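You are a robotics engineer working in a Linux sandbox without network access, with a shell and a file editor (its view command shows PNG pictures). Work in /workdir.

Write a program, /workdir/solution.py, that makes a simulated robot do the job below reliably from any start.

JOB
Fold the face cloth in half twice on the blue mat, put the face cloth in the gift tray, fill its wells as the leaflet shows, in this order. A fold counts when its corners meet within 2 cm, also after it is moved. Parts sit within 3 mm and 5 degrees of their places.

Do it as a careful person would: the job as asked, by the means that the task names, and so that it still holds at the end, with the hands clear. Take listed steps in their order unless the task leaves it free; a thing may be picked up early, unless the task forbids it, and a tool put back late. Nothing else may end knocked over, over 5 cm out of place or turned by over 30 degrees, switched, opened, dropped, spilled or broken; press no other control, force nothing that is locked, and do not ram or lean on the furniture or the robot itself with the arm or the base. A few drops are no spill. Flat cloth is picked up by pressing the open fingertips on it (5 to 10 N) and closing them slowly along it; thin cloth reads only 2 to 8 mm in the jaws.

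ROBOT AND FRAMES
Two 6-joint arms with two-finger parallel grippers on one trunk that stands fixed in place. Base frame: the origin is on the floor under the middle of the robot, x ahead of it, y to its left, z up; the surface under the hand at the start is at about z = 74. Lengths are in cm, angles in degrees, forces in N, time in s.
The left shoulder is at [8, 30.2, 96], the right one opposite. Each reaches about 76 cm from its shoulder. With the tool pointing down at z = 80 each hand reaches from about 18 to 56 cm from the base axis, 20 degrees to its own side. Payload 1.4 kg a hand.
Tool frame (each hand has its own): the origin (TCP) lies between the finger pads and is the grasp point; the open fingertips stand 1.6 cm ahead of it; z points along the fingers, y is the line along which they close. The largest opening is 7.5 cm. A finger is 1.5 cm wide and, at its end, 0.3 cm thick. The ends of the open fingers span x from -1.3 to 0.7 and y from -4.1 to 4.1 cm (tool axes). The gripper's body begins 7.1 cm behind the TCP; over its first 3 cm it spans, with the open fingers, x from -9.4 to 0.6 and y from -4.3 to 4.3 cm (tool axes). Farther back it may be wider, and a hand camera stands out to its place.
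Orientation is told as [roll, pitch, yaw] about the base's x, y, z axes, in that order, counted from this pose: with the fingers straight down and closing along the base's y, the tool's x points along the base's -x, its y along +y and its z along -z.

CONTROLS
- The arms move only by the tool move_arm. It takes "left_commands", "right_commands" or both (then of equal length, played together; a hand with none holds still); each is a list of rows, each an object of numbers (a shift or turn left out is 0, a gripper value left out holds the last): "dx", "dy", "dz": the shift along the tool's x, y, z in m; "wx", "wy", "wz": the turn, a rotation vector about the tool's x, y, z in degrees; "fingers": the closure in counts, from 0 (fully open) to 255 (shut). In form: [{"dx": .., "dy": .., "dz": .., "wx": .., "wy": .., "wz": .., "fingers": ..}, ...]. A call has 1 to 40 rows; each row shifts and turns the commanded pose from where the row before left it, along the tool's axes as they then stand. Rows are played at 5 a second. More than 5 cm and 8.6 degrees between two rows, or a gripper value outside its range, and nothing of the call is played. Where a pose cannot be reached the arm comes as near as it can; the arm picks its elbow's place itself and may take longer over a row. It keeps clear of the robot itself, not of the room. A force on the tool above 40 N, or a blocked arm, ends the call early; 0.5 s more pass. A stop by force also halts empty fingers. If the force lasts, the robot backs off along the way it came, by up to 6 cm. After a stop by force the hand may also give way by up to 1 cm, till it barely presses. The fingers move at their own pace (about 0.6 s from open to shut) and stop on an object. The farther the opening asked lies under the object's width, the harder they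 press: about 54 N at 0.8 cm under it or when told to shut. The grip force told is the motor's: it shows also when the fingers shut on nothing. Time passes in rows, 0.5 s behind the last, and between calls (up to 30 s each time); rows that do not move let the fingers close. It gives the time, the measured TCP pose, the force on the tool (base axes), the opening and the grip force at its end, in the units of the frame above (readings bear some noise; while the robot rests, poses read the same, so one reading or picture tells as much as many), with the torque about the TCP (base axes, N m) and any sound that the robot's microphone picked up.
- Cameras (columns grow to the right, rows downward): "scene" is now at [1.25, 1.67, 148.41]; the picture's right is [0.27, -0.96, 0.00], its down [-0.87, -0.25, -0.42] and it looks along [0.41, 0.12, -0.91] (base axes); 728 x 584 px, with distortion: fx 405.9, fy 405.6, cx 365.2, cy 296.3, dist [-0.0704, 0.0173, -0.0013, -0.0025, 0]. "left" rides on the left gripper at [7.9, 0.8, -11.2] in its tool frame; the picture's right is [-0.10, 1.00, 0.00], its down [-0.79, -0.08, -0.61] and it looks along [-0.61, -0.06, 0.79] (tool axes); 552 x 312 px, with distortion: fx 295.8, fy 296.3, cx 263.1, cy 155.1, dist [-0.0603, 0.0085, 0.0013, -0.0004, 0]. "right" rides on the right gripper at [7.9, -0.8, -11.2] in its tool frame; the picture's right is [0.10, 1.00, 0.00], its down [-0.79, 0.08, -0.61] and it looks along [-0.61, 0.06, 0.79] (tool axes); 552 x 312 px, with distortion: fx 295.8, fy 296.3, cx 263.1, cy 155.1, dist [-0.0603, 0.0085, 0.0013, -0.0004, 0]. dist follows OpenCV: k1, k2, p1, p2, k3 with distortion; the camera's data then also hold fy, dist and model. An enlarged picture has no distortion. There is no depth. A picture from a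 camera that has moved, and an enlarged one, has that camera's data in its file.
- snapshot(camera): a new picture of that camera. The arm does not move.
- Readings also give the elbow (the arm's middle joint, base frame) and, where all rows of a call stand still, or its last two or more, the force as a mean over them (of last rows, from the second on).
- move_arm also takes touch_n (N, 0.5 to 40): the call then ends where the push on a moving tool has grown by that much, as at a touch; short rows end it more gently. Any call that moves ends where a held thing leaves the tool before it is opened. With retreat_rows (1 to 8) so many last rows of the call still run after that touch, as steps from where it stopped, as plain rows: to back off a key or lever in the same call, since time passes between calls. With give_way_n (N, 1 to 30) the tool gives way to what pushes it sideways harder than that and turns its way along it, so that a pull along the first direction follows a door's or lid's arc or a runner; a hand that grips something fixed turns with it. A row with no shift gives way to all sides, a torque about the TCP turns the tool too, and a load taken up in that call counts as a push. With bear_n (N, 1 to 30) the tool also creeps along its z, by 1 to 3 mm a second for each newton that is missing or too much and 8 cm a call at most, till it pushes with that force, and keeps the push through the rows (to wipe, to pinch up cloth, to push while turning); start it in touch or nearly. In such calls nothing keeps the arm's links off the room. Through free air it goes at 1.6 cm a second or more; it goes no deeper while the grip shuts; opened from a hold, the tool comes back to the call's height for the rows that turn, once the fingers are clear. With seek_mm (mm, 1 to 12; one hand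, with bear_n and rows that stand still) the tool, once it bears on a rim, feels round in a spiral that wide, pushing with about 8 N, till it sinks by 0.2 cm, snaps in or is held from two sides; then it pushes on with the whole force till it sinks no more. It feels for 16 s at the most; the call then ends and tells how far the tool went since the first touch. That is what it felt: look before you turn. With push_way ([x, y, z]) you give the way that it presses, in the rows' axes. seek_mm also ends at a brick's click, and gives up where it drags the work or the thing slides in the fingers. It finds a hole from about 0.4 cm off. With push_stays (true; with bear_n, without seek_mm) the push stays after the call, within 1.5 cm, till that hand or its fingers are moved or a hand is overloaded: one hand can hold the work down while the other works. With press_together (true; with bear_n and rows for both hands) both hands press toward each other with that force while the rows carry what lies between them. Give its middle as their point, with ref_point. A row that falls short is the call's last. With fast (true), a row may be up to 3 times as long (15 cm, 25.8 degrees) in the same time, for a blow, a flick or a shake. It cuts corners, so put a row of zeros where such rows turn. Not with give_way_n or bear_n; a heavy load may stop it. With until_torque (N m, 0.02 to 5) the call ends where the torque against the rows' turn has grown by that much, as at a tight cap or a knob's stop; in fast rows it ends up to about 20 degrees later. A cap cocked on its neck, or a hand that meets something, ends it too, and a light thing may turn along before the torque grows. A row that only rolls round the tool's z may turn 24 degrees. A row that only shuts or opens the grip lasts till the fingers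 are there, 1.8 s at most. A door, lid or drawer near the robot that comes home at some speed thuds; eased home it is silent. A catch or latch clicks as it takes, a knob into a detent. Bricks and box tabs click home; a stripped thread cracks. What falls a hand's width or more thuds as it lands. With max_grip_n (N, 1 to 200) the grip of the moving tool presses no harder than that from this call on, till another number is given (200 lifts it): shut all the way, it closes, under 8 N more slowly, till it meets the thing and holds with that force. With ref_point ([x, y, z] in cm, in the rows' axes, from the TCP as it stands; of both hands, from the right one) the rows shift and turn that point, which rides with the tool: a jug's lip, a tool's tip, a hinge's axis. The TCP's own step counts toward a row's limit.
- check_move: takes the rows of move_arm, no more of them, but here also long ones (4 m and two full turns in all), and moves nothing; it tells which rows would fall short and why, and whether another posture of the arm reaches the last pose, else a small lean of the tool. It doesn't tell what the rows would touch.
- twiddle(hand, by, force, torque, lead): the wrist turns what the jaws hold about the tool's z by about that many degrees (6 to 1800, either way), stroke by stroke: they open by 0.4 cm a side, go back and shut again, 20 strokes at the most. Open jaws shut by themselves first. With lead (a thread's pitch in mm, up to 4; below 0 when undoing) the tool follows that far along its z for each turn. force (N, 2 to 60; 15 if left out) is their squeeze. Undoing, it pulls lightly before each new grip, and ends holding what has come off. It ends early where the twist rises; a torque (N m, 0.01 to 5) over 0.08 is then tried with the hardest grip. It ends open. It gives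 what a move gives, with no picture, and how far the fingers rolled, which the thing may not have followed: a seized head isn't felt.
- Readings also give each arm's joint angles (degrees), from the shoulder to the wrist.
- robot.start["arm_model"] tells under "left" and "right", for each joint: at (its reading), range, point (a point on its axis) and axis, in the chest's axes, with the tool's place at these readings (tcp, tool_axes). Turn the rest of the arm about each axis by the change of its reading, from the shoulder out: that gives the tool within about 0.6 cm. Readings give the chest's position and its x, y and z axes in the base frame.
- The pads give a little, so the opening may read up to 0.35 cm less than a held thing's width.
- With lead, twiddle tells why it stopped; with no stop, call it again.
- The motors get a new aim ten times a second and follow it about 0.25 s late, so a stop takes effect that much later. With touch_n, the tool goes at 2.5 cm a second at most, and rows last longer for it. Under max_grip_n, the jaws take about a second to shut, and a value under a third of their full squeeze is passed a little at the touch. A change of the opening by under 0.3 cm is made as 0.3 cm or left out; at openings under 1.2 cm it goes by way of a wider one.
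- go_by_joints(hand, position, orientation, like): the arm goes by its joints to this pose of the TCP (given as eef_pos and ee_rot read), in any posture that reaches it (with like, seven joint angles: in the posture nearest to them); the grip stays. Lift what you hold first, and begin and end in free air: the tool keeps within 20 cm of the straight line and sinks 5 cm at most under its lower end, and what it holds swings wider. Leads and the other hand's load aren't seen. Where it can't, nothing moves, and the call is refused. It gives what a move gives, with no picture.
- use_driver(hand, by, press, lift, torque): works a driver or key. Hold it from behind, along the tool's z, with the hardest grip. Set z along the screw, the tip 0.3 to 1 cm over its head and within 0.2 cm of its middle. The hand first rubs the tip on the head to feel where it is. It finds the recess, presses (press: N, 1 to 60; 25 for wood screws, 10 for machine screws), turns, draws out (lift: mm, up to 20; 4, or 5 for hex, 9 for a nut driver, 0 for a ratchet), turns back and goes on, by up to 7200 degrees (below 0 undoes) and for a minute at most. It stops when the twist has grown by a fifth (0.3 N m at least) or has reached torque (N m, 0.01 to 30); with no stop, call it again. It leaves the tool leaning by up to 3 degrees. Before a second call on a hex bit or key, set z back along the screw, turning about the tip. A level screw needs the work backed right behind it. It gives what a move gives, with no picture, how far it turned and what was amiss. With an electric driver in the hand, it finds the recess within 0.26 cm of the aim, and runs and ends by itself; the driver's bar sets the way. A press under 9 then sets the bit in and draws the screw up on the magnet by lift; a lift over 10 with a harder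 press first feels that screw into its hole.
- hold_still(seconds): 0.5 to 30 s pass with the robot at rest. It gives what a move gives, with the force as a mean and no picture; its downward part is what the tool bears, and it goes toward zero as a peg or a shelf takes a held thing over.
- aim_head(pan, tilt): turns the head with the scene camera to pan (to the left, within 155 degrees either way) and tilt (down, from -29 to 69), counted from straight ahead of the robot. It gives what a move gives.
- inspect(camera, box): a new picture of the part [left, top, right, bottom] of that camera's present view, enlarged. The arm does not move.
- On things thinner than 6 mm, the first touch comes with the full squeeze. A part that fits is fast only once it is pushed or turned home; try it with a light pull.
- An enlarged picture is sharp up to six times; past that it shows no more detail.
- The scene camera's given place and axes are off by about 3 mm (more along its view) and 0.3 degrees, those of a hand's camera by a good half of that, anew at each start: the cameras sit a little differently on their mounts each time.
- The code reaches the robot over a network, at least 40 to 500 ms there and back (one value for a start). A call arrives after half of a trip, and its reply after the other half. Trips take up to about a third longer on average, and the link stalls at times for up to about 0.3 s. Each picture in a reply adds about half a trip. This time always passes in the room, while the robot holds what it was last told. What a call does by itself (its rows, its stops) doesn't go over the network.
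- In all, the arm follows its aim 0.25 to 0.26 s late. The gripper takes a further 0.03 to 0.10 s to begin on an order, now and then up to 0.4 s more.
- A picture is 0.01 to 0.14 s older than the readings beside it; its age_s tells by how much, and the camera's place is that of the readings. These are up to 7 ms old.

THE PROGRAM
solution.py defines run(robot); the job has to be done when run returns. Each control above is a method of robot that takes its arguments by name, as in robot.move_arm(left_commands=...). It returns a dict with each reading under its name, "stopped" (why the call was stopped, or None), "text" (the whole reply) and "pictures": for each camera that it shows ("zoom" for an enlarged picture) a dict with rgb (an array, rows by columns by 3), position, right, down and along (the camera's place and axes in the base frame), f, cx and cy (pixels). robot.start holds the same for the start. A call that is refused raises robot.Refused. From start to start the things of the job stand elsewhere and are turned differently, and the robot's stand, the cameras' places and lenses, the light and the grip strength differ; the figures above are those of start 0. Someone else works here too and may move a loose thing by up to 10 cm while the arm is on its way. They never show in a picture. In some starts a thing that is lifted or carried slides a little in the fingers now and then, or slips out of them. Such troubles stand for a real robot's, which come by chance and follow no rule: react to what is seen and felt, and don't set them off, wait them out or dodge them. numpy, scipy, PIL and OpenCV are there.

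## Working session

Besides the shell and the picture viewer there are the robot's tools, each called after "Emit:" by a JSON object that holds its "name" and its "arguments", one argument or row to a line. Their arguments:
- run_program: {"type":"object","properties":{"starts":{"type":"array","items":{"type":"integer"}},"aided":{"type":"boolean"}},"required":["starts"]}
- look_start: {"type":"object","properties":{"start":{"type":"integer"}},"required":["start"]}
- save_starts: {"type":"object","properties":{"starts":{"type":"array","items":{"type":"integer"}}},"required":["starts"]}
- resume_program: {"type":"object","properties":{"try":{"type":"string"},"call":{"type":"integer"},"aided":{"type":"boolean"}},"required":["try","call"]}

Start 0 reads:
time: 0.0
left_eef_pos: [35.48, 34.36, 95.92]
left_ee_rot: [0.3, -0.1, -0.3]
left_force: [0.2, -0.3, -0.4]
left_ft_torque: [-0.02, -0.01, -0.01]
left_opening: 7.5
left_gripper_force: 0.0
left_joint angles: [-7.2, 15.2, 0.0, 92.0, 72.6, 90.2, -7.5]
left_elbow: [14.8, 31.09, 121.48]
right_eef_pos: [27.32, 0.64, 96.01]
right_ee_rot: [0.5, 0.0, 0.2]
right_force: [-0.6, -0.1, -1.4]
right_ft_torque: [-0.01, 0.0, 0.0]
right_opening: 7.5
right_gripper_force: 0.0
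right_joint angles: [49.9, 28.6, 0.0, 73.3, 77.7, 89.6, 49.6]
right_elbow: [15.41, -18.8, 119.2]
chest position: [0.01, -0.0, 95.98]
chest axes: [[1.0, 0.0, 0.0], [0.0, 1.0, 0.0], [0.0, 0.0, 1.0]]
head pan, tilt: [15.9, 64.8]
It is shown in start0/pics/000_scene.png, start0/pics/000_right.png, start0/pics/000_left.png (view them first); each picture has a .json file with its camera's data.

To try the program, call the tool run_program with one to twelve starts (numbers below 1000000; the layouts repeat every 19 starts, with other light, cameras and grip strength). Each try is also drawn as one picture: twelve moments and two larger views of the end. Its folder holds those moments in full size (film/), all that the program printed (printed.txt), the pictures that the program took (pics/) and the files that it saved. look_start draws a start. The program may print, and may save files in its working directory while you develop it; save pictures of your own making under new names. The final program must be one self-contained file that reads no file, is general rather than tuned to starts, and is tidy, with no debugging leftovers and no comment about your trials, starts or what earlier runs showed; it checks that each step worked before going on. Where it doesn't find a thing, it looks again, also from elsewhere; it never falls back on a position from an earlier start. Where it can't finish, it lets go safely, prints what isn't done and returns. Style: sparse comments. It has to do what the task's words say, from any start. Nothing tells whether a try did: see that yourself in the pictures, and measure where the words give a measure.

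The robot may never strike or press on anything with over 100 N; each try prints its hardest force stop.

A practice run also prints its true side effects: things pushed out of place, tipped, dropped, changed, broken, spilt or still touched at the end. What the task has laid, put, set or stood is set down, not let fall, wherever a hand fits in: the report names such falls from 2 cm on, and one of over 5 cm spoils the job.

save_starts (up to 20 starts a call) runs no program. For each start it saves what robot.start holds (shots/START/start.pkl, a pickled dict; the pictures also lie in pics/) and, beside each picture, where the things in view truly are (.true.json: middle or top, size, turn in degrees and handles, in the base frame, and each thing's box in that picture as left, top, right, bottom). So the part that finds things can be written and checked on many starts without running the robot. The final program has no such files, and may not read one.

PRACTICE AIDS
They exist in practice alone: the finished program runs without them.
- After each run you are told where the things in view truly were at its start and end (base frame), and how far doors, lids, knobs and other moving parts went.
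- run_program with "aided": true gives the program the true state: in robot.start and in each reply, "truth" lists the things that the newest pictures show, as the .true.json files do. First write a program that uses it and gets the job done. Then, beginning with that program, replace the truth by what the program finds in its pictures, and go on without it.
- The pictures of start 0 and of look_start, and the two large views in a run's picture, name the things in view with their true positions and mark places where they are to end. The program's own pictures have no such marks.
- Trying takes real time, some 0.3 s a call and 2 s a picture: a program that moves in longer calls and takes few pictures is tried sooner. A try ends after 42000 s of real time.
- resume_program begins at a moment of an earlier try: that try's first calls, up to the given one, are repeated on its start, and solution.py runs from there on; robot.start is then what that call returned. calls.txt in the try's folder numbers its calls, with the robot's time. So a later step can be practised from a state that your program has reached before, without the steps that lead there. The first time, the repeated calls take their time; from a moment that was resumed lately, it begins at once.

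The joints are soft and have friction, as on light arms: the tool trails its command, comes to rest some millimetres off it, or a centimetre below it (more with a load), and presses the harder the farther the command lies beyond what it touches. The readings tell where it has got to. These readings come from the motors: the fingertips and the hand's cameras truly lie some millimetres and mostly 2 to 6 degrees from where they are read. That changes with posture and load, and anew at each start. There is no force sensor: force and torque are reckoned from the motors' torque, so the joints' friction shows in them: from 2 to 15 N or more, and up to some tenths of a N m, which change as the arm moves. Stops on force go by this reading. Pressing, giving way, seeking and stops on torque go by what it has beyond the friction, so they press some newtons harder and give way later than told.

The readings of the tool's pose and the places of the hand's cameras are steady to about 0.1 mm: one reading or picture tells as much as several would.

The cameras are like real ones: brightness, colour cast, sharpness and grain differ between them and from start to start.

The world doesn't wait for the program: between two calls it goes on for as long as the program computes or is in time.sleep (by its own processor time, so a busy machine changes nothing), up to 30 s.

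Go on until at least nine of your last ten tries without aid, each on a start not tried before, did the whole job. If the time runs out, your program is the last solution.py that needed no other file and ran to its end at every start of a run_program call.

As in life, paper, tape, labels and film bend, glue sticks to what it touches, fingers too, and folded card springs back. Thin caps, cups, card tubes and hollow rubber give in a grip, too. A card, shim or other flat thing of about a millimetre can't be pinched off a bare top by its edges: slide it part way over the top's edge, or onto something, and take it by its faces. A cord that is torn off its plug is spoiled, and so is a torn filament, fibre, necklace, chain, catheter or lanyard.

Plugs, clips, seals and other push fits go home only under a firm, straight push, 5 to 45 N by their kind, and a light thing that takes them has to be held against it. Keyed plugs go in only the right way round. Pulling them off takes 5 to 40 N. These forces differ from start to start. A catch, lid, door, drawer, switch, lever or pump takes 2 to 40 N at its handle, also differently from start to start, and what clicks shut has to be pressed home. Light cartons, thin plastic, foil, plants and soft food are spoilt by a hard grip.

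```bash
cd /workdir; ls -laR . | head -50; cat start0/pics/*.json; nproc; free -g; python3 -c "import cv2, numpy, scipy; print(cv2.__version__, numpy.__version__, scipy.__version__)"
```

```text
.:
total 16
drwxr-xr-x  4 agent agent 4096 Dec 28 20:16 .
drwxr-xr-x 22 root  root  4096 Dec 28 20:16 ..
drwxr-xr-x  2 agent agent 4096 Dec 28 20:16 pics
drwxr-xr-x  3 agent agent 4096 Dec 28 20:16 start0

./pics:
total 8
drwxr-xr-x 2 agent agent 4096 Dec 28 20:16 .
drwxr-xr-x 4 agent agent 4096 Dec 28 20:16 ..

./start0:
total 12
drwxr-xr-x 3 agent agent 4096 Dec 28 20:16 .
drwxr-xr-x 4 agent agent 4096 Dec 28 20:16 ..
drwxr-xr-x 2 agent agent 4096 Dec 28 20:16 pics

./start0/pics:
total 1020
drwxr-xr-x 2 agent agent   4096 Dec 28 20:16 .
drwxr-xr-x 3 agent agent   4096 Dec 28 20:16 ..
-rw-r--r-- 1 agent agent    274 Jan  1  1970 000_left.json
-rw-r--r-- 1 agent agent 261185 Jan  1  1970 000_left.png
-rw-r--r-- 1 agent agent    275 Jan  1  1970 000_right.json
-rw-r--r-- 1 agent agent 241958 Jan  1  1970 000_right.png
-rw-r--r-- 1 agent agent    273 Jan  1  1970 000_scene.json
-rw-r--r-- 1 agent agent 514893 Jan  1  1970 000_scene.png
{"position": [27.58, 35.17, 107.2], "right": [0.1038, 0.9946, 0.0048], "down": [0.7859, -0.085, 0.6125], "along": [0.6096, -0.0599, -0.7905], "f": 295.8, "cx": 263.1, "cy": 155.1, "fy": 296.3, "dist": [-0.0603, 0.0085, 0.0013, -0.0004, 0], "model": "radial", "age_s": 0.111}{"position": [19.39, -0.22, 107.19], "right": [-0.1003, 0.9949, 0.0095], "down": [0.7873, 0.0735, 0.6121], "along": [0.6083, 0.0689, -0.7906], "f": 295.8, "cx": 263.1, "cy": 155.1, "fy": 296.3, "dist": [-0.0603, 0.0085, 0.0013, -0.0004, 0], "model": "radial", "age_s": 0.104}{"position": [1.25, 1.67, 148.41], "right": [0.2735, -0.9619, 0.0], "down": [-0.8707, -0.2476, -0.425], "along":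 [0.4088, 0.1162, -0.9052], "f": 405.9, "cx": 365.2, "cy": 296.3, "fy": 405.6, "dist": [-0.0704, 0.0173, -0.0013, -0.0025, 0], "model": "radial", "age_s": 0.123}2
               total        used        free      shared  buff/cache   available
Mem:               3           0           3           0           0           3
Swap:              0           0           0
4.12.0 2.3.5 1.16.1
```

View /workdir/start0/pics/000_scene.png

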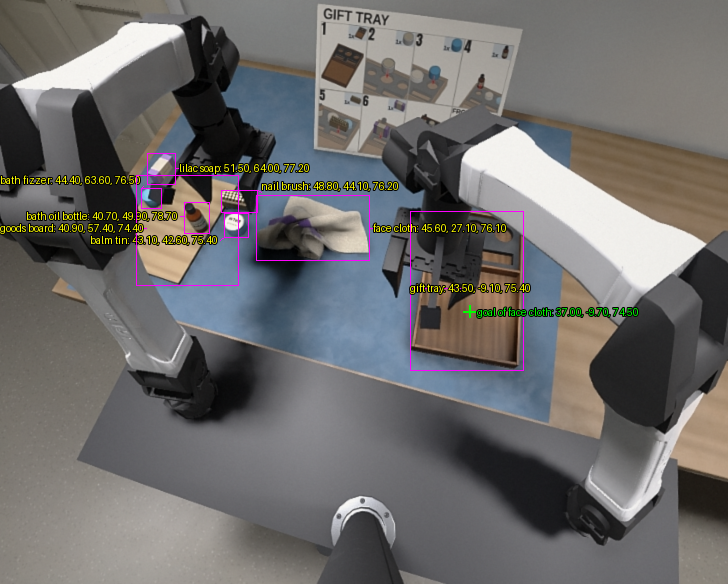

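View /workdir/start0/pics/000_right.png

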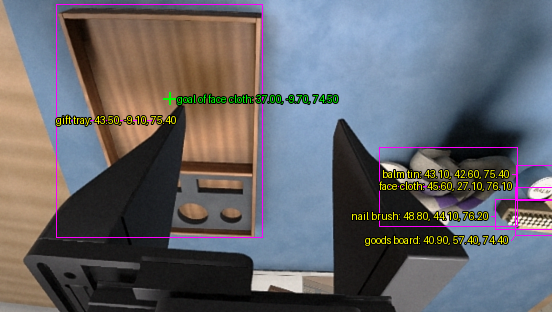

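View /workdir/start0/pics/000_left.png

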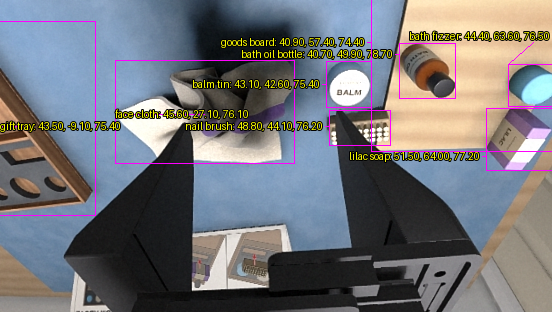

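Emit:
{"name": "save_starts", "arguments": {
  "starts": [0,1,2,3,4,5,6,7,8,9,10,11,12,13,14,15,16,17,18]
}}

```text
shots/0: start.pkl, pics/000_scene.true.json, pics/000_right.true.json, pics/000_left.true.json
shots/1: start.pkl, pics/000_scene.true.json, pics/000_right.true.json, pics/000_left.true.json
shots/2: start.pkl, pics/000_scene.true.json, pics/000_right.true.json, pics/000_left.true.json
shots/3: start.pkl, pics/000_scene.true.json, pics/000_right.true.json, pics/000_left.true.json
shots/4: start.pkl, pics/000_scene.true.json, pics/000_right.true.json, pics/000_left.true.json
shots/5: start.pkl, pics/000_scene.true.json, pics/000_right.true.json, pics/000_left.true.json
shots/6: start.pkl, pics/000_scene.true.json, pics/000_right.true.json, pics/000_left.true.json
shots/7: start.pkl, pics/000_scene.true.json, pics/000_right.true.json, pics/000_left.true.json
shots/8: start.pkl, pics/000_scene.true.json, pics/000_right.true.json, pics/000_left.true.json
shots/9: start.pkl, pics/000_scene.true.json, pics/000_right.true.json, pics/000_left.true.json
shots/10: start.pkl, pics/000_scene.true.json, pics/000_right.true.json, pics/000_left.true.json
shots/11: start.pkl, pics/000_scene.true.json, pics/000_right.true.json, pics/000_left.true.json
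shots/12: start.pkl, pics/000_scene.true.json, pics/000_right.true.json, pics/000_left.true.json
shots/13: start.pkl, pics/000_scene.true.json, pics/000_right.true.json, pics/000_left.true.json
shots/14: start.pkl, pics/000_scene.true.json, pics/000_right.true.json, pics/000_left.true.json
shots/15: start.pkl, pics/000_scene.true.json, pics/000_right.true.json, pics/000_left.true.json
shots/16: start.pkl, pics/000_scene.true.json, pics/000_right.true.json, pics/000_left.true.json
shots/17: start.pkl, pics/000_scene.true.json, pics/000_right.true.json, pics/000_left.true.json
shots/18: start.pkl, pics/000_scene.true.json, pics/000_right.true.json, pics/000_left.true.json
```

Emit:
{"name": "look_start", "arguments": {
  "start": 1
}}

```text
time: 0.0
left_eef_pos: [17.99, 53.36, 101.37]
left_ee_rot: [0.5, 0.3, 0.4]
left_force: [-1.1, -0.5, 0.1]
left_ft_torque: [0.0, 0.04, 0.03]
left_opening: 7.5
left_gripper_force: 0.1
left_joint angles: [-54.7, 3.2, 0.0, 93.8, 82.9, 90.5, -54.3]
left_elbow: [8.01, 32.81, 122.39]
right_eef_pos: [27.28, -1.48, 95.96]
right_ee_rot: [0.5, 0.1, 0.3]
right_force: [0.4, -0.2, 0.6]
right_ft_torque: [-0.04, -0.01, 0.01]
right_opening: 7.5
right_gripper_force: 0.0
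right_joint angles: [47.9, 24.7, 0.0, 79.1, 75.9, 89.6, 47.6]
right_elbow: [14.69, -20.32, 119.99]
chest position: [-0.02, 0.01, 96.0]
chest axes: [[1.0, 0.0, 0.0], [0.0, 1.0, 0.0], [0.0, 0.0, 1.0]]
head pan, tilt: [25.8, 64.8]
pictures: runs/002_start1/pics/000_scene.png, runs/002_start1/pics/000_right.png, runs/002_start1/pics/000_left.png
```

```bash
cd /workdir; ls shots/0 shots/0/pics runs runs/*; cat shots/0/pics/000_scene.true.json; python3 -c "
import pickle
d=pickle.load(open('shots/0/start.pkl','rb'))
for k,v in d.items():
    if k!='pictures': print(k, repr(v)[:3000])
    else:
        for c,p in v.items(): print(c,{a:(b if a!='rgb' else b.shape) for a,b in p.items()})
"
```

```text
runs:
002_start1

runs/002_start1:
pics

shots/0:
pics
start.pkl

shots/0/pics:
000_left.json
000_left.png
000_left.true.json
000_right.json
000_right.png
000_right.true.json
000_scene.json
000_scene.png
000_scene.true.json
{"time_s": 0.0, "things": [{"name": "face cloth", "centre": [45.6, 27.1, 76.1], "corners": [[44.8, 13.0, 74.3], [52.8, 17.3, 76.2], [54.4, 34.1, 74.4], [40.0, 35.9, 75.5]], "top_z": 79.8, "own_corners": [[46.9, 34.5, 74.4], [40.1, 27.3, 74.3], [44.8, 13.0, 74.3], [54.4, 34.1, 74.4]], "lies_open": 0.34, "box": [256, 195, 369, 260]}, {"name": "blue mat", "top": [57.2, 22.0, 74.0], "size": [100.0, 75.5], "yaw": 90.0}, {"name": "gift tray", "top": [37.0, -9.7, 74.5], "size": [18.8, 18.8], "yaw": 95.0}, {"name": "gift tray", "centre": [43.5, -9.1, 75.4], "size": [20.0, 33.0, 2.8], "yaw": -85.0, "tilt": 0, "foot_top_z": [74.0, 76.8], "box": [410, 211, 523, 370]}, {"name": "bath oil bottle", "centre": [40.7, 49.9, 78.7], "size": [3.2, 3.2, 7.6], "yaw": -36.0, "tilt": 0, "foot_top_z": [74.9, 82.5], "box": [184, 202, 209, 233]}, {"name": "balm tin", "centre": [43.1, 42.6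, 75.4], "size": [4.6, 4.6, 2.8], "yaw": 86.0, "tilt": 0, "foot_top_z": [74.0, 76.8], "box": [224, 213, 248, 237]}, {"name": "bath fizzer", "centre": [44.4, 63.6, 76.5], "size": [3.8, 3.8, 3.2], "yaw": 33.0, "tilt": 0, "foot_top_z": [74.9, 78.1], "box": [141, 188, 161, 208]}, {"name": "lilac soap", "centre": [51.5, 64.0, 77.2], "size": [6.4, 2.4, 4.6], "yaw": -8.0, "tilt": 0, "foot_top_z": [74.9, 79.5], "box": [147, 153, 175, 184]}, {"name": "nail brush", "centre": [48.8, 44.1, 76.2], "size": [7.2, 2.6, 3.5], "yaw": -83.0, "tilt": 8, "foot_top_z": [74.0, 78.5], "box": [221, 190, 257, 212]}, {"name": "goods board", "centre": [40.9, 57.4, 74.4], "size": [19.0, 27.0, 0.9], "yaw": -93.0, "tilt": 0, "foot_top_z": [74.0, 74.9], "box": [136, 175, 238, 285]}]}stopped None
text 'time: 0.0\nleft_eef_pos: [35.48, 34.36, 95.92]\nleft_ee_rot: [0.3, -0.1, -0.3]\nleft_force: [0.2, -0.3, -0.4]\nleft_ft_torque: [-0.02, -0.01, -0.01]\nleft_opening: 7.5\nleft_gripper_force: 0.0\nleft_joint angles: [-7.2, 15.2, 0.0, 92.0, 72.6, 90.2, -7.5]\nleft_elbow: [14.8, 31.09, 121.48]\nright_eef_pos: [27.32, 0.64, 96.01]\nright_ee_rot: [0.5, 0.0, 0.2]\nright_force: [-0.6, -0.1, -1.4]\nright_ft_torque: [-0.01, 0.0, 0.0]\nright_opening: 7.5\nright_gripper_force: 0.0\nright_joint angles: [49.9, 28.6, 0.0, 73.3, 77.7, 89.6, 49.6]\nright_elbow: [15.41, -18.8, 119.2]\nchest position: [0.01, -0.0, 95.98]\nchest axes: [[1.0, 0.0, 0.0], [0.0, 1.0, 0.0], [0.0, 0.0, 1.0]]\nhead pan, tilt: [15.9, 64.8]'
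time 0.0
left_eef_pos [35.48, 34.36, 95.92]
left_ee_rot [0.3, -0.1, -0.3]
left_force [0.2, -0.3, -0.4]
left_ft_torque [-0.02, -0.01, -0.01]
left_opening 7.5
left_gripper_force 0.0
left_joint angles [-7.2, 15.2, 0.0, 92.0, 72.6, 90.2, -7.5]
left_elbow [14.8, 31.09, 121.48]
right_eef_pos [27.32, 0.64, 96.01]
right_ee_rot [0.5, 0.0, 0.2]
right_force [-0.6, -0.1, -1.4]
right_ft_torque [-0.01, 0.0, 0.0]
right_opening 7.5
right_gripper_force 0.0
right_joint angles [49.9, 28.6, 0.0, 73.3, 77.7, 89.6, 49.6]
right_elbow [15.41, -18.8, 119.2]
chest position [0.01, -0.0, 95.98]
chest axes [[1.0, 0.0, 0.0], [0.0, 1.0, 0.0], [0.0, 0.0, 1.0]]
head pan, tilt [15.9, 64.8]
scene {'position': array([  1.25,   1.67, 148.41]), 'right': array([ 0.2735, -0.9619,  0.    ]), 'down': array([-0.8707, -0.2476, -0.425 ]), 'along': array([ 0.4088,  0.1162, -0.9052]), 'f': 405.9, 'cx': 365.2, 'cy': 296.3, 'fy': 405.6, 'dist': array([-0.0704,  0.0173, -0.0013, -0.0025,  0.    ]), 'model': 'radial', 'age_s': 0.123, 'rgb': (584, 728, 3)}
right {'position': array([ 19.39,  -0.22, 107.19]), 'right': array([-0.1003,  0.9949,  0.0095]), 'down': array([0.7873, 0.0735, 0.6121]), 'along': array([ 0.6083,  0.0689, -0.7906]), 'f': 295.8, 'cx': 263.1, 'cy': 155.1, 'fy': 296.3, 'dist': array([-0.0603,  0.0085,  0.0013, -0.0004,  0.    ]), 'model': 'radial', 'age_s': 0.104, 'rgb': (312, 552, 3)}
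left {'position': array([ 27.58,  35.17, 107.2 ]), 'right': array([0.1038, 0.9946, 0.0048]), 'down': array([ 0.7859, -0.085 ,  0.6125]), 'along': array([ 0.6096, -0.0599, -0.7905]), 'f': 295.8, 'cx': 263.1, 'cy': 155.1, 'fy': 296.3, 'dist': array([-0.0603,  0.0085,  0.0013, -0.0004,  0.    ]), 'model': 'radial', 'age_s': 0.111, 'rgb': (312, 552, 3)}
arm_model {'left': {'at': [-7.2, 15.17, 0.0, 92.04, 72.65, 90.25, -7.48], 'range': [[-148.0, 173.0], [-88.0, 118.0], [0.0, 0.0], [2.0, 175.0], [-88.0, 88.0], [2.0, 178.0], [-118.0, 118.0]], 'point': [[6.0, 30.0, -4.09], [7.98, 30.25, 0.0], [7.98, 30.25, 0.0], [14.84, 31.11, 25.48], [39.82, 34.27, 23.96], [43.76, 34.77, 16.57], [39.85, 34.29, 13.03]], 'axis': [[0.0, 0.0, -1.0], [-0.1253, 0.9921, 0.0], [0.0, 0.0, 0.0], [-0.1253, 0.9921, 0.0], [-0.1253, 0.9921, 0.0], [0.9921, 0.1253, 0.0025], [-0.0019, -0.0046, 1.0]], 'slides': [False, False, False, False, False, False, False], 'tcp': [35.47, 34.37, -0.08], 'tool_axes': [[-1.0, 0.0049, -0.0019], [0.0049, 1.0, 0.0046], [0.0019, 0.0046, -1.0]]}, 'right': {'at': [49.86, 28.6, 0.0, 73.27, 77.72, 89.64, 49.62], 'range': [[-148.0, 173.0], [-88.0, 118.0], [0.0, 0.0], [2.0, 175.0], [-88.0, 88.0], [2.0, 178.0], [-118.0, 118.0]], 'point': [[6.0, -30.0, -4.09], [7.29, -28.47, 0.0], [7.29, -28.47, 0.0], [15.43, -18.81, 23.18], [31.68, 0.46, 24.01], [34.27, 3.52, 16.64], [31.72, 0.54, 13.08]], 'axis': [[0.0, 0.0, 1.0], [-0.7645, 0.6446, 0.0], [0.0, 0.0, 0.0], [-0.7645, 0.6446, 0.0], [-0.7645, 0.6446, 0.0], [-0.6446, -0.7645, -0.0072], [-0.0001, 0.0096, -1.0]], 'slides': [False, False, False, False, False, False, False], 'tcp': [27.32, 0.64, -0.01], 'tool_axes': [[-1.0, -0.0042, 0.0001], [-0.0042, 0.9999, 0.0096], [-0.0001, 0.0096, -1.0]]}}
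```

View /workdir/runs/002_start1/pics/000_scene.png

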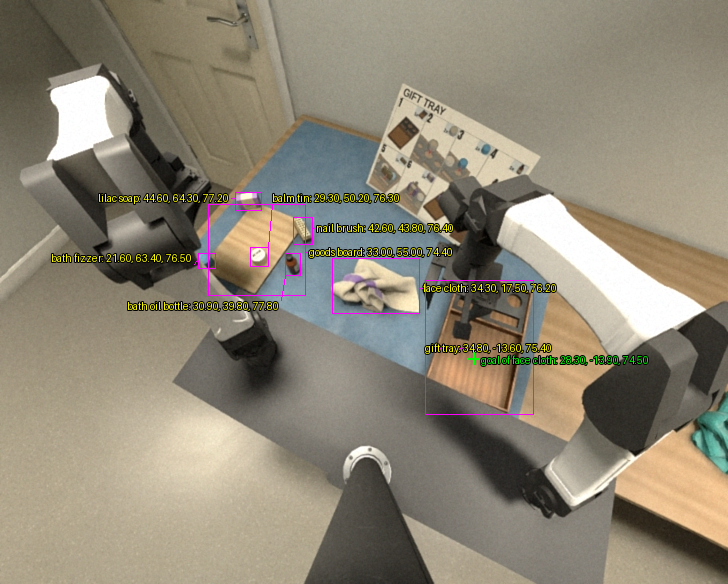

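```bash
cd /workdir; cat > tab.py <<'E'
import json,pickle
for s in range(19):
    d=pickle.load(open(f'shots/{s}/start.pkl','rb'))
    T={}
    for c in ['scene','left','right']:
        for t in json.load(open(f'shots/{s}/pics/000_{c}.true.json'))['things']:
            T[(t['name'],'top' in t)]=t
    print('==',s,d['left_eef_pos'],d['right_eef_pos'],d['head pan, tilt'])
    for k,t in T.items():
        t=dict(t);t.pop('box',None);n=t.pop('name')
        if n=='face cloth': t.pop('corners')
        print('   ',n,' '.join(f'{a}={b}' for a,b in t.items()).replace(', ',','))
E
python3 tab.py
python3 -c "
from PIL import Image
for k in range(0,19,6):
    W=Image.new('RGB',(728*3,584*2))
    for i,s in enumerate(range(k,min(k+6,19))):
        W.paste(Image.open(f'shots/{s}/pics/000_scene.png'),(728*(i%3),584*(i//3)))
    W.save(f'pics/m{k}.png')
"
```

```text
== 0 [35.48, 34.36, 95.92] [27.32, 0.64, 96.01] [15.9, 64.8]
    face cloth centre=[45.6,27.1,76.1] top_z=79.8 own_corners=[[46.9,34.5,74.4],[40.1,27.3,74.3],[44.8,13.0,74.3],[54.4,34.1,74.4]] lies_open=0.34
    blue mat top=[57.2,22.0,74.0] size=[100.0,75.5] yaw=90.0
    gift tray top=[37.0,-9.7,74.5] size=[18.8,18.8] yaw=95.0
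    gift tray centre=[43.5,-9.1,75.4] size=[20.0,33.0,2.8] yaw=-85.0 tilt=0 foot_top_z=[74.0,76.8]
    bath oil bottle centre=[40.7,49.9,78.7] size=[3.2,3.2,7.6] yaw=-36.0 tilt=0 foot_top_z=[74.9,82.5]
    balm tin centre=[43.1,42.6,75.4] size=[4.6,4.6,2.8] yaw=86.0 tilt=0 foot_top_z=[74.0,76.8]
    bath fizzer centre=[44.4,63.6,76.5] size=[3.8,3.8,3.2] yaw=33.0 tilt=0 foot_top_z=[74.9,78.1]
    lilac soap centre=[51.5,64.0,77.2] size=[6.4,2.4,4.6] yaw=-8.0 tilt=0 foot_top_z=[74.9,79.5]
    nail brush centre=[48.8,44.1,76.2] size=[7.2,2.6,3.5] yaw=-83.0 tilt=8 foot_top_z=[74.0,78.5]
    goods board centre=[40.9,57.4,74.4] size=[19.0,27.0,0.9] yaw=-93.0 tilt=0 foot_top_z=[74.0,74.9]
== 1 [17.99, 53.36, 101.37] [27.28, -1.48, 95.96] [25.8, 64.8]
    face cloth centre=[34.3,17.5,76.2] top_z=79.9 own_corners=[[35.4,25.1,74.8],[28.9,17.5,74.3],[34.0,3.3,74.3],[42.2,24.9,74.4]] lies_open=0.33
    blue mat top=[52.2,22.0,74.0] size=[100.0,75.5] yaw=90.0
    gift tray top=[28.3,-13.9,74.5] size=[18.8,18.8] yaw=93.0
    gift tray centre=[34.8,-13.6,75.4] size=[20.0,33.0,2.8] yaw=-87.0 tilt=0 foot_top_z=[74.0,76.8]
    bath oil bottle centre=[30.9,39.8,77.8] size=[3.2,3.2,7.6] yaw=45.0 tilt=0 foot_top_z=[74.0,81.6]
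    balm tin centre=[29.3,50.2,76.3] size=[4.6,4.6,2.8] yaw=160.0 tilt=0 foot_top_z=[74.9,77.7]
    bath fizzer centre=[21.6,63.4,76.5] size=[3.8,3.8,3.2] yaw=139.0 tilt=0 foot_top_z=[74.9,78.1]
    lilac soap centre=[44.6,64.3,77.2] size=[6.4,2.4,4.6] yaw=126.0 tilt=0 foot_top_z=[74.9,79.5]
    nail brush centre=[42.6,43.8,76.4] size=[7.2,2.6,3.5] yaw=56.0 tilt=10 foot_top_z=[74.0,78.7]
    goods board centre=[33.0,55.0,74.4] size=[19.0,27.0,0.9] yaw=-90.0 tilt=0 foot_top_z=[74.0,74.9]
== 2 [25.15, 36.23, 95.86] [27.07, 3.98, 95.97] [27.1, 66.7]
    face cloth centre=[37.6,26.1,76.2] top_z=80.0 own_corners=[[39.1,33.0,74.3],[32.2,25.8,74.3],[38.3,12.5,74.8],[45.4,33.9,74.4]] lies_open=0.33
    blue mat top=[52.2,32.0,74.0] size=[100.0,75.5] yaw=90.0
    gift tray top=[26.8,0.9,74.5] size=[18.8,18.8] yaw=96.0
    gift tray centre=[33.3,1.6,75.4] size=[20.0,33.0,2.8] yaw=-84.0 tilt=0 foot_top_z=[74.0,76.8]
    bath oil bottle centre=[38.3,64.4,78.7] size=[3.2,3.2,7.6] yaw=126.0 tilt=0 foot_top_z=[74.9,82.5]
    balm tin centre=[34.3,51.0,75.4] size=[4.6,4.6,2.8] yaw=40.0 tilt=0 foot_top_z=[74.0,76.8]
    bath fizzer centre=[30.9,69.9,76.5] size=[3.8,3.8,3.2] yaw=87.0 tilt=0 foot_top_z=[74.9,78.1]
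    lilac soap centre=[42.8,74.5,77.2] size=[6.4,2.4,4.6] yaw=-133.0 tilt=0 foot_top_z=[74.9,79.5]
    nail brush centre=[28.9,59.2,76.6] size=[7.2,2.6,3.5] yaw=22.0 tilt=0 foot_top_z=[74.9,78.4]
    goods board centre=[33.5,64.6,74.4] size=[19.0,27.0,0.9] yaw=-85.0 tilt=0 foot_top_z=[74.0,74.9]
== 3 [20.1, 51.65, 96.15] [27.1, -3.09, 95.93] [11.8, 67.1]
    face cloth centre=[38.0,17.7,76.2] top_z=79.8 own_corners=[[41.5,24.7,74.3],[33.3,19.3,74.3],[34.2,3.9,74.3],[48.1,21.7,74.5]] lies_open=0.33
    blue mat top=[52.2,17.0,74.0] size=[100.0,75.5] yaw=90.0
    gift tray top=[31.8,-14.4,74.5] size=[18.8,18.8] yaw=75.0
    gift tray centre=[38.1,-16.0,75.4] size=[20.0,33.0,2.8] yaw=-105.0 tilt=0 foot_top_z=[74.0,76.8]
    bath oil bottle centre=[28.8,32.2,77.8] size=[3.2,3.2,7.6] yaw=-138.0 tilt=0 foot_top_z=[74.0,81.6]
    balm tin centre=[24.7,39.6,76.0] size=[4.6,4.6,2.8] yaw=166.0 tilt=21 foot_top_z=[73.7,78.4]
    bath fizzer centre=[33.1,61.0,76.1] size=[3.8,3.8,3.2] yaw=176.0 tilt=20 foot_top_z=[73.9,78.3]
    lilac soap centre=[45.6,55.7,77.2] size=[6.4,2.4,4.6] yaw=-45.0 tilt=0 foot_top_z=[74.9,79.5]
    nail brush centre=[37.7,32.6,75.7] size=[7.2,2.6,3.5] yaw=-44.0 tilt=0 foot_top_z=[74.0,77.5]
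    goods board centre=[33.0,50.0,74.4] size=[19.0,27.0,0.9] yaw=-90.0 tilt=0 foot_top_z=[74.0,74.9]
== 4 [32.61, 22.11, 98.89] [27.0, -4.74, 98.34] [16.8, 65.6]
    face cloth centre=[38.9,7.5,76.0] top_z=79.8 own_corners=[[41.4,14.5,74.3],[33.5,8.8,74.3],[36.0,-6.7,74.3],[49.2,13.2,74.4]] lies_open=0.35
    blue mat top=[52.2,12.0,74.0] size=[100.0,75.5] yaw=90.0
    gift tray top=[28.5,-19.0,74.5] size=[18.8,18.8] yaw=98.0
    gift tray centre=[35.0,-18.1,75.4] size=[20.0,33.0,2.8] yaw=-82.0 tilt=0 foot_top_z=[74.0,76.8]
    bath oil bottle centre=[27.9,30.5,77.8] size=[3.2,3.2,7.6] yaw=175.0 tilt=0 foot_top_z=[74.0,81.6]
    balm tin centre=[36.3,29.6,75.4] size=[4.6,4.6,2.8] yaw=-171.0 tilt=0 foot_top_z=[74.0,76.8]
    bath fizzer centre=[40.6,51.4,76.5] size=[3.8,3.8,3.2] yaw=-91.0 tilt=0 foot_top_z=[74.9,78.1]
    lilac soap centre=[27.6,53.6,77.2] size=[6.4,2.4,4.6] yaw=-163.0 tilt=0 foot_top_z=[74.9,79.5]
    nail brush centre=[34.5,36.7,76.6] size=[7.2,2.6,3.5] yaw=157.0 tilt=0 foot_top_z=[74.9,78.4]
    goods board centre=[35.8,45.2,74.4] size=[19.0,27.0,0.9] yaw=-90.0 tilt=0 foot_top_z=[74.0,74.9]
    gift set leaflet centre=[72.3,11.9,87.3] size=[42.0,19.3,26.5] yaw=-108.0 tilt=0 foot_top_z=[74.0,100.5]
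== 5 [18.6, 52.65, 95.95] [27.3, -0.18, 95.95] [24.3, 68.0]
    face cloth centre=[34.0,16.0,76.2] top_z=79.8 own_corners=[[36.6,23.2,74.4],[28.7,16.7,74.3],[31.8,3.0,76.2],[44.2,21.4,74.4]] lies_open=0.34
    blue mat top=[52.2,22.0,74.0] size=[100.0,75.5] yaw=90.0
    gift tray top=[32.3,-7.3,74.5] size=[18.8,18.8] yaw=86.0
    gift tray centre=[38.8,-7.8,75.4] size=[20.0,33.0,2.8] yaw=-94.0 tilt=0 foot_top_z=[74.0,76.8]
    bath oil bottle centre=[24.4,37.4,77.8] size=[3.2,3.2,7.6] yaw=-69.0 tilt=0 foot_top_z=[74.0,81.6]
    balm tin centre=[37.2,38.7,75.4] size=[4.6,4.6,2.8] yaw=-76.0 tilt=0 foot_top_z=[74.0,76.8]
    bath fizzer centre=[20.2,68.6,76.1] size=[3.8,3.8,3.2] yaw=-158.0 tilt=19 foot_top_z=[73.7,78.4]
    lilac soap centre=[41.8,60.8,77.2] size=[6.4,2.4,4.6] yaw=-74.0 tilt=0 foot_top_z=[74.9,79.5]
    nail brush centre=[43.9,47.4,76.6] size=[7.2,2.6,3.5] yaw=7.0 tilt=0 foot_top_z=[74.9,78.4]
    goods board centre=[33.8,57.7,74.4] size=[19.0,27.0,0.9] yaw=-98.0 tilt=0 foot_top_z=[74.0,74.9]
== 6 [32.25, 22.68, 95.92] [27.0, -3.99, 95.97] [15.9, 66.2]
    face cloth centre=[38.9,13.5,76.2] top_z=79.9 own_corners=[[39.0,21.3,74.7],[33.6,13.0,74.3],[41.7,-0.3,74.3],[46.5,21.3,74.5]] lies_open=0.33
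    blue mat top=[52.2,12.0,74.0] size=[100.0,75.5] yaw=90.0
    gift tray top=[30.9,-19.9,74.5] size=[18.8,18.8] yaw=79.0
    gift tray centre=[37.2,-21.2,75.4] size=[20.0,33.0,2.8] yaw=-101.0 tilt=0 foot_top_z=[74.0,76.8]
    bath oil bottle centre=[32.7,29.2,77.8] size=[3.2,3.2,7.6] yaw=142.0 tilt=0 foot_top_z=[74.0,81.6]
    balm tin centre=[43.2,27.7,75.4] size=[4.6,4.6,2.8] yaw=-120.0 tilt=0 foot_top_z=[74.0,76.8]
    bath fizzer centre=[25.2,49.8,76.5] size=[3.8,3.8,3.2] yaw=-57.0 tilt=0 foot_top_z=[74.9,78.1]
    lilac soap centre=[39.6,54.0,77.2] size=[6.4,2.4,4.6] yaw=-158.0 tilt=0 foot_top_z=[74.9,79.5]
    nail brush centre=[43.1,45.7,76.6] size=[7.2,2.6,3.5] yaw=8.0 tilt=0 foot_top_z=[74.9,78.4]
    goods board centre=[37.8,46.6,74.4] size=[19.0,27.0,0.9] yaw=-83.0 tilt=0 foot_top_z=[74.0,74.9]
    gift set leaflet centre=[73.3,14.4,87.3] size=[42.0,19.3,26.5] yaw=-87.0 tilt=0 foot_top_z=[74.0,100.5]
== 7 [30.22, 25.52, 103.03] [27.11, -2.89, 95.96] [13.6, 63.4]
    face cloth centre=[35.1,10.2,76.2] top_z=79.9 own_corners=[[35.1,17.6,74.3],[30.1,9.0,74.3],[39.6,-3.3,74.3],[41.7,18.8,74.4]] lies_open=0.33
    blue mat top=[52.2,17.0,74.0] size=[100.0,75.5] yaw=90.0
    gift tray top=[29.7,-16.2,74.5] size=[18.8,18.8] yaw=91.0
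    gift tray centre=[36.2,-16.1,75.4] size=[20.0,33.0,2.8] yaw=-89.0 tilt=0 foot_top_z=[74.0,76.8]
    bath oil bottle centre=[37.0,46.6,78.7] size=[3.2,3.2,7.6] yaw=50.0 tilt=0 foot_top_z=[74.9,82.5]
    balm tin centre=[39.7,32.8,75.4] size=[4.6,4.6,2.8] yaw=-127.0 tilt=0 foot_top_z=[74.0,76.8]
    bath fizzer centre=[46.6,59.9,76.1] size=[3.8,3.8,3.2] yaw=124.0 tilt=21 foot_top_z=[73.7,78.5]
    lilac soap centre=[38.8,58.1,77.2] size=[6.4,2.4,4.6] yaw=-35.0 tilt=0 foot_top_z=[74.9,79.5]
    nail brush centre=[29.2,39.3,76.4] size=[7.2,2.6,3.5] yaw=116.0 tilt=10 foot_top_z=[74.0,78.8]
    goods board centre=[35.3,49.9,74.4] size=[19.0,27.0,0.9] yaw=-94.0 tilt=0 foot_top_z=[74.0,74.9]
== 8 [23.53, 48.97, 100.62] [31.47, -11.15, 95.96] [18.4, 61.2]
    face cloth centre=[34.2,9.8,76.2] top_z=80.0 own_corners=[[36.8,16.9,74.8],[28.9,10.5,74.3],[31.7,-4.2,74.3],[43.5,15.4,74.4]] lies_open=0.33
    blue mat top=[52.2,12.0,74.0] size=[100.0,75.5] yaw=90.0
    gift tray top=[32.2,-21.6,74.5] size=[18.8,18.8] yaw=91.0
    gift tray centre=[38.7,-21.5,75.4] size=[20.0,33.0,2.8] yaw=-89.0 tilt=0 foot_top_z=[74.0,76.8]
    bath oil bottle centre=[42.5,29.4,77.8] size=[3.2,3.2,7.6] yaw=71.0 tilt=0 foot_top_z=[74.0,81.6]
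    balm tin centre=[32.7,27.6,75.4] size=[4.6,4.6,2.8] yaw=137.0 tilt=0 foot_top_z=[74.0,76.8]
    bath fizzer centre=[20.2,55.8,76.2] size=[3.8,3.8,3.2] yaw=-132.0 tilt=32 foot_top_z=[73.7,78.7]
    lilac soap centre=[43.5,55.9,77.0] size=[6.4,2.4,4.6] yaw=-76.0 tilt=13 foot_top_z=[74.0,80.0]
    nail brush centre=[24.9,33.7,76.3] size=[7.2,2.6,3.5] yaw=-118.0 tilt=9 foot_top_z=[74.0,78.6]
    goods board centre=[34.2,45.4,74.4] size=[19.0,27.0,0.9] yaw=-91.0 tilt=0 foot_top_z=[74.0,74.9]
== 9 [8.59, 64.22, 97.94] [27.16, 3.59, 95.92] [25.2, 63.7]
    face cloth centre=[39.0,22.8,76.0] top_z=79.8 own_corners=[[40.0,30.3,74.4],[33.3,22.9,74.3],[39.5,8.5,74.3],[47.5,30.5,74.4]] lies_open=0.35
    blue mat top=[52.2,27.0,74.0] size=[100.0,75.5] yaw=90.0
    gift tray top=[29.3,-0.3,74.5] size=[18.8,18.8] yaw=70.0
    gift tray centre=[35.4,-2.5,75.4] size=[20.0,33.0,2.8] yaw=-110.0 tilt=0 foot_top_z=[74.0,76.8]
    bath oil bottle centre=[41.9,60.7,78.7] size=[3.2,3.2,7.6] yaw=41.0 tilt=0 foot_top_z=[74.9,82.5]
    balm tin centre=[44.7,43.9,75.4] size=[4.6,4.6,2.8] yaw=-49.0 tilt=0 foot_top_z=[74.0,76.8]
    bath fizzer centre=[18.1,61.1,76.1] size=[3.8,3.8,3.2] yaw=58.0 tilt=21 foot_top_z=[73.7,78.5]
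    lilac soap centre=[29.8,70.7,77.0] size=[6.4,2.4,4.6] yaw=80.0 tilt=13 foot_top_z=[74.0,80.0]
    nail brush centre=[31.8,53.6,76.6] size=[7.2,2.6,3.5] yaw=55.0 tilt=0 foot_top_z=[74.9,78.4]
    goods board centre=[33.0,60.0,74.4] size=[19.0,27.0,0.9] yaw=-90.0 tilt=0 foot_top_z=[74.0,74.9]
== 10 [19.14, 62.77, 95.95] [27.42, 0.34, 95.92] [19.8, 63.4]
    face cloth centre=[41.5,27.1,76.3] top_z=80.1 own_corners=[[46.2,32.0,74.3],[37.2,29.1,74.3],[36.1,14.2,74.3],[51.7,30.0,74.4]] lies_open=0.31
    blue mat top=[62.2,27.0,74.0] size=[100.0,75.5] yaw=90.0
    gift tray top=[40.9,-1.0,74.5] size=[18.8,18.8] yaw=73.0
    gift tray centre=[47.1,-3.0,75.4] size=[20.0,33.0,2.8] yaw=-107.0 tilt=0 foot_top_z=[74.0,76.8]
    bath oil bottle centre=[43.0,58.2,78.7] size=[3.2,3.2,7.6] yaw=-131.0 tilt=0 foot_top_z=[74.9,82.5]
    balm tin centre=[35.7,51.4,76.3] size=[4.6,4.6,2.8] yaw=-60.0 tilt=0 foot_top_z=[74.9,77.7]
    bath fizzer centre=[42.0,64.5,76.5] size=[3.8,3.8,3.2] yaw=114.0 tilt=0 foot_top_z=[74.9,78.1]
    lilac soap centre=[49.3,65.7,77.2] size=[6.4,2.4,4.6] yaw=178.0 tilt=0 foot_top_z=[74.9,79.5]
    nail brush centre=[44.5,48.3,76.4] size=[7.2,2.6,3.5] yaw=105.0 tilt=10 foot_top_z=[74.0,78.7]
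    goods board centre=[43.5,59.6,74.4] size=[19.0,27.0,0.9] yaw=-91.0 tilt=0 foot_top_z=[74.0,74.9]
== 11 [19.65, 52.09, 100.81] [27.1, -4.16, 99.38] [20.3, 67.3]
    face cloth centre=[38.2,19.2,76.2] top_z=79.8 own_corners=[[37.5,26.8,74.3],[33.0,17.9,74.3],[42.8,5.7,74.3],[44.3,28.2,74.5]] lies_open=0.33
    blue mat top=[52.2,17.0,74.0] size=[100.0,75.5] yaw=90.0
    gift tray top=[26.0,-17.0,74.5] size=[18.8,18.8] yaw=88.0
    gift tray centre=[32.5,-17.3,75.4] size=[20.0,33.0,2.8] yaw=-92.0 tilt=0 foot_top_z=[74.0,76.8]
    bath oil bottle centre=[44.3,44.1,78.7] size=[3.2,3.2,7.6] yaw=-103.0 tilt=0 foot_top_z=[74.9,82.5]
    balm tin centre=[29.5,42.0,76.3] size=[4.6,4.6,2.8] yaw=19.0 tilt=0 foot_top_z=[74.9,77.7]
    bath fizzer centre=[22.0,57.6,76.5] size=[3.8,3.8,3.2] yaw=40.0 tilt=0 foot_top_z=[74.9,78.1]
    lilac soap centre=[44.4,57.4,77.2] size=[6.4,2.4,4.6] yaw=151.0 tilt=0 foot_top_z=[74.9,79.5]
    nail brush centre=[44.8,32.7,75.7] size=[7.2,2.6,3.5] yaw=145.0 tilt=0 foot_top_z=[74.0,77.5]
    goods board centre=[32.6,49.1,74.4] size=[19.0,27.0,0.9] yaw=-88.0 tilt=0 foot_top_z=[74.0,74.9]
== 12 [18.65, 62.55, 95.95] [27.29, 1.31, 95.96] [24.5, 63.0]
    face cloth centre=[40.4,30.4,76.3] top_z=79.9 own_corners=[[40.1,38.1,74.3],[35.7,29.2,74.3],[44.3,16.9,74.3],[46.4,39.0,74.5]] lies_open=0.31
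    blue mat top=[62.2,32.0,74.0] size=[100.0,75.5] yaw=90.0
    gift tray top=[36.2,0.3,74.5] size=[18.8,18.8] yaw=95.0
    gift tray centre=[42.7,0.9,75.4] size=[20.0,33.0,2.8] yaw=-85.0 tilt=0 foot_top_z=[74.0,76.8]
    bath oil bottle centre=[53.3,61.0,78.7] size=[3.2,3.2,7.6] yaw=32.0 tilt=0 foot_top_z=[74.9,82.5]
    balm tin centre=[53.8,47.2,75.4] size=[4.6,4.6,2.8] yaw=-156.0 tilt=0 foot_top_z=[74.0,76.8]
    bath fizzer centre=[31.8,69.5,76.1] size=[3.8,3.8,3.2] yaw=-31.0 tilt=23 foot_top_z=[73.6,78.6]
    lilac soap centre=[45.6,70.9,77.2] size=[6.4,2.4,4.6] yaw=24.0 tilt=0 foot_top_z=[74.9,79.5]
    nail brush centre=[40.8,48.1,75.7] size=[7.2,2.6,3.5] yaw=-12.0 tilt=0 foot_top_z=[74.0,77.5]
    goods board centre=[46.9,66.5,74.4] size=[19.0,27.0,0.9] yaw=-83.0 tilt=0 foot_top_z=[74.0,74.9]
== 13 [30.15, 54.96, 95.95] [32.23, -8.89, 95.93] [16.7, 68.6]
    face cloth centre=[38.1,2.6,76.1] top_z=79.8 own_corners=[[40.6,9.6,74.6],[32.6,3.9,74.3],[35.4,-9.6,77.2],[47.4,8.6,74.4]] lies_open=0.33
    blue mat top=[52.2,12.0,74.0] size=[100.0,75.5] yaw=90.0
    gift tray top=[28.7,-19.6,74.5] size=[18.8,18.8] yaw=88.0
    gift tray centre=[35.2,-19.8,75.4] size=[20.0,33.0,2.8] yaw=-92.0 tilt=0 foot_top_z=[74.0,76.8]
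    bath oil bottle centre=[29.7,30.3,75.6] size=[3.2,3.2,7.6] yaw=-3.0 tilt=90 foot_top_z=[73.3,77.8]
    balm tin centre=[32.9,27.0,75.4] size=[4.6,4.6,2.8] yaw=-143.0 tilt=0 foot_top_z=[74.0,76.8]
    bath fizzer centre=[44.7,52.5,76.5] size=[3.8,3.8,3.2] yaw=172.0 tilt=0 foot_top_z=[74.9,78.1]
    nail brush centre=[42.6,45.2,76.6] size=[7.2,2.6,3.5] yaw=162.0 tilt=0 foot_top_z=[74.9,78.4]
    goods board centre=[33.0,45.3,74.4] size=[19.0,27.0,0.9] yaw=-94.0 tilt=0 foot_top_z=[74.0,74.9]
== 14 [31.7, 23.73, 100.05] [26.7, -6.25, 98.33] [13.0, 66.9]
    face cloth centre=[40.7,14.9,76.1] top_z=79.9 own_corners=[[43.8,22.1,74.5],[35.3,16.6,74.3],[37.4,1.2,74.3],[50.3,19.6,74.4]] lies_open=0.34
    blue mat top=[52.2,17.0,74.0] size=[100.0,75.5] yaw=90.0
    gift tray top=[29.1,-18.8,74.5] size=[18.8,18.8] yaw=90.0
    gift tray centre=[35.6,-18.7,75.4] size=[20.0,33.0,2.8] yaw=-90.0 tilt=0 foot_top_z=[74.0,76.8]
    bath oil bottle centre=[36.1,50.4,78.7] size=[3.2,3.2,7.6] yaw=-37.0 tilt=0 foot_top_z=[74.9,82.5]
    balm tin centre=[38.4,34.9,75.9] size=[4.6,4.6,2.8] yaw=85.0 tilt=16 foot_top_z=[73.8,78.0]
    bath fizzer centre=[31.2,57.5,76.5] size=[3.8,3.8,3.2] yaw=-31.0 tilt=0 foot_top_z=[74.9,78.1]
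    lilac soap centre=[43.5,58.6,75.2] size=[6.4,2.4,4.6] yaw=-30.0 tilt=90 foot_top_z=[74.0,76.4]
    nail brush centre=[25.9,37.6,76.3] size=[7.2,2.6,3.5] yaw=70.0 tilt=9 foot_top_z=[74.0,78.6]
    goods board centre=[34.7,47.5,74.4] size=[19.0,27.0,0.9] yaw=-106.0 tilt=0 foot_top_z=[74.0,74.9]
    gift set leaflet centre=[68.7,15.8,87.3] size=[42.0,19.3,26.5] yaw=-106.0 tilt=0 foot_top_z=[74.0,100.5]
== 15 [18.77, 62.65, 95.95] [27.19, 3.83, 95.95] [21.4, 66.3]
    face cloth centre=[32.1,27.2,76.2] top_z=80.0 own_corners=[[36.8,32.5,74.6],[27.0,29.7,74.3],[26.6,14.2,74.3],[42.4,30.4,74.4]] lies_open=0.33
    blue mat top=[52.2,27.0,74.0] size=[100.0,75.5] yaw=90.0
    gift tray top=[30.3,-6.2,74.5] size=[18.8,18.8] yaw=88.0
    gift tray centre=[36.8,-6.4,75.4] size=[20.0,33.0,2.8] yaw=-92.0 tilt=0 foot_top_z=[74.0,76.8]
    bath oil bottle centre=[43.2,43.4,77.8] size=[3.2,3.2,7.6] yaw=32.0 tilt=0 foot_top_z=[74.0,81.6]
    balm tin centre=[24.0,53.2,76.3] size=[4.6,4.6,2.8] yaw=-88.0 tilt=0 foot_top_z=[74.9,77.7]
    bath fizzer centre=[26.1,66.4,76.5] size=[3.8,3.8,3.2] yaw=53.0 tilt=0 foot_top_z=[74.9,78.1]
    lilac soap centre=[45.5,62.4,77.2] size=[6.4,2.4,4.6] yaw=78.0 tilt=0 foot_top_z=[74.9,79.5]
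    nail brush centre=[38.9,51.6,76.6] size=[7.2,2.6,3.5] yaw=-37.0 tilt=0 foot_top_z=[74.9,78.4]
    goods board centre=[32.9,58.5,74.4] size=[19.0,27.0,0.9] yaw=-88.0 tilt=0 foot_top_z=[74.0,74.9]
== 16 [19.38, 52.52, 98.9] [27.13, -3.08, 95.95] [18.1, 68.8]
    face cloth centre=[34.6,18.7,76.3] top_z=80.0 own_corners=[[35.7,26.1,74.6],[29.8,18.2,74.3],[36.5,4.6,74.3],[41.8,26.3,74.4]] lies_open=0.31
    blue mat top=[52.2,17.0,74.0] size=[100.0,75.5] yaw=90.0
    gift tray top=[26.8,-15.3,74.5] size=[18.8,18.8] yaw=94.0
    gift tray centre=[33.3,-14.8,75.4] size=[20.0,33.0,2.8] yaw=-86.0 tilt=0 foot_top_z=[74.0,76.8]
    bath oil bottle centre=[36.0,32.6,77.8] size=[3.2,3.2,7.6] yaw=-102.0 tilt=0 foot_top_z=[74.0,81.6]
    balm tin centre=[28.2,32.9,75.4] size=[4.6,4.6,2.8] yaw=-1.0 tilt=0 foot_top_z=[74.0,76.8]
    bath fizzer centre=[18.6,51.9,76.5] size=[3.8,3.8,3.2] yaw=138.0 tilt=0 foot_top_z=[74.9,78.1]
    lilac soap centre=[26.0,55.2,77.2] size=[6.4,2.4,4.6] yaw=159.0 tilt=0 foot_top_z=[74.9,79.5]
    nail brush centre=[43.2,37.1,76.3] size=[7.2,2.6,3.5] yaw=-54.0 tilt=9 foot_top_z=[74.0,78.7]
    goods board centre=[31.5,48.8,74.4] size=[19.0,27.0,0.9] yaw=-90.0 tilt=0 foot_top_z=[74.0,74.9]
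== 17 [18.69, 62.83, 95.89] [27.29, 1.54, 95.95] [22.9, 65.3]
    face cloth centre=[36.9,30.5,76.2] top_z=79.9 own_corners=[[37.7,38.3,74.3],[31.8,30.2,74.3],[37.8,16.3,74.3],[45.7,37.4,74.4]] lies_open=0.33
    blue mat top=[52.2,27.0,74.0] size=[100.0,75.5] yaw=90.0
    gift tray top=[26.8,-3.8,74.5] size=[18.8,18.8] yaw=77.0
    gift tray centre=[33.2,-5.3,75.4] size=[20.0,33.0,2.8] yaw=-103.0 tilt=0 foot_top_z=[74.0,76.8]
    bath oil bottle centre=[28.2,43.5,77.8] size=[3.2,3.2,7.6] yaw=-31.0 tilt=0 foot_top_z=[74.0,81.6]
    balm tin centre=[37.8,44.8,75.4] size=[4.6,4.6,2.8] yaw=-28.0 tilt=0 foot_top_z=[74.0,76.8]
    bath fizzer centre=[25.2,70.7,76.1] size=[3.8,3.8,3.2] yaw=-118.0 tilt=23 foot_top_z=[73.7,78.6]
    lilac soap centre=[35.9,64.0,77.2] size=[6.4,2.4,4.6] yaw=-123.0 tilt=0 foot_top_z=[74.9,79.5]
    nail brush centre=[33.9,54.8,76.6] size=[7.2,2.6,3.5] yaw=46.0 tilt=0 foot_top_z=[74.9,78.4]
    goods board centre=[33.0,60.0,74.4] size=[19.0,27.0,0.9] yaw=-90.0 tilt=0 foot_top_z=[74.0,74.9]
== 18 [20.87, 51.46, 95.96] [27.29, -2.91, 95.92] [20.2, 65.6]
    face cloth centre=[42.5,12.4,76.4] top_z=80.2 own_corners=[[42.9,20.1,74.4],[38.2,11.6,74.3],[45.6,-1.2,74.3],[49.3,20.3,74.4]] lies_open=0.31
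    blue mat top=[52.2,17.0,74.0] size=[100.0,75.5] yaw=90.0
    gift tray top=[29.3,-10.7,74.5] size=[18.8,18.8] yaw=77.0
    gift tray centre=[35.6,-12.1,75.4] size=[20.0,33.0,2.8] yaw=-103.0 tilt=0 foot_top_z=[74.0,76.8]
    bath oil bottle centre=[40.2,32.9,77.8] size=[3.2,3.2,7.6] yaw=-117.0 tilt=0 foot_top_z=[74.0,81.6]
    balm tin centre=[43.2,39.1,75.9] size=[4.6,4.6,2.8] yaw=92.0 tilt=17 foot_top_z=[73.9,78.0]
    bath fizzer centre=[18.3,55.4,76.1] size=[3.8,3.8,3.2] yaw=65.0 tilt=24 foot_top_z=[73.6,78.6]
    lilac soap centre=[47.5,58.2,77.0] size=[6.4,2.4,4.6] yaw=-136.0 tilt=14 foot_top_z=[74.0,80.0]
    nail brush centre=[36.6,49.2,76.6] size=[7.2,2.6,3.5] yaw=7.0 tilt=0 foot_top_z=[74.9,78.4]
    goods board centre=[33.0,50.0,74.4] size=[19.0,27.0,0.9] yaw=-90.0 tilt=0 foot_top_z=[74.0,74.9]
```

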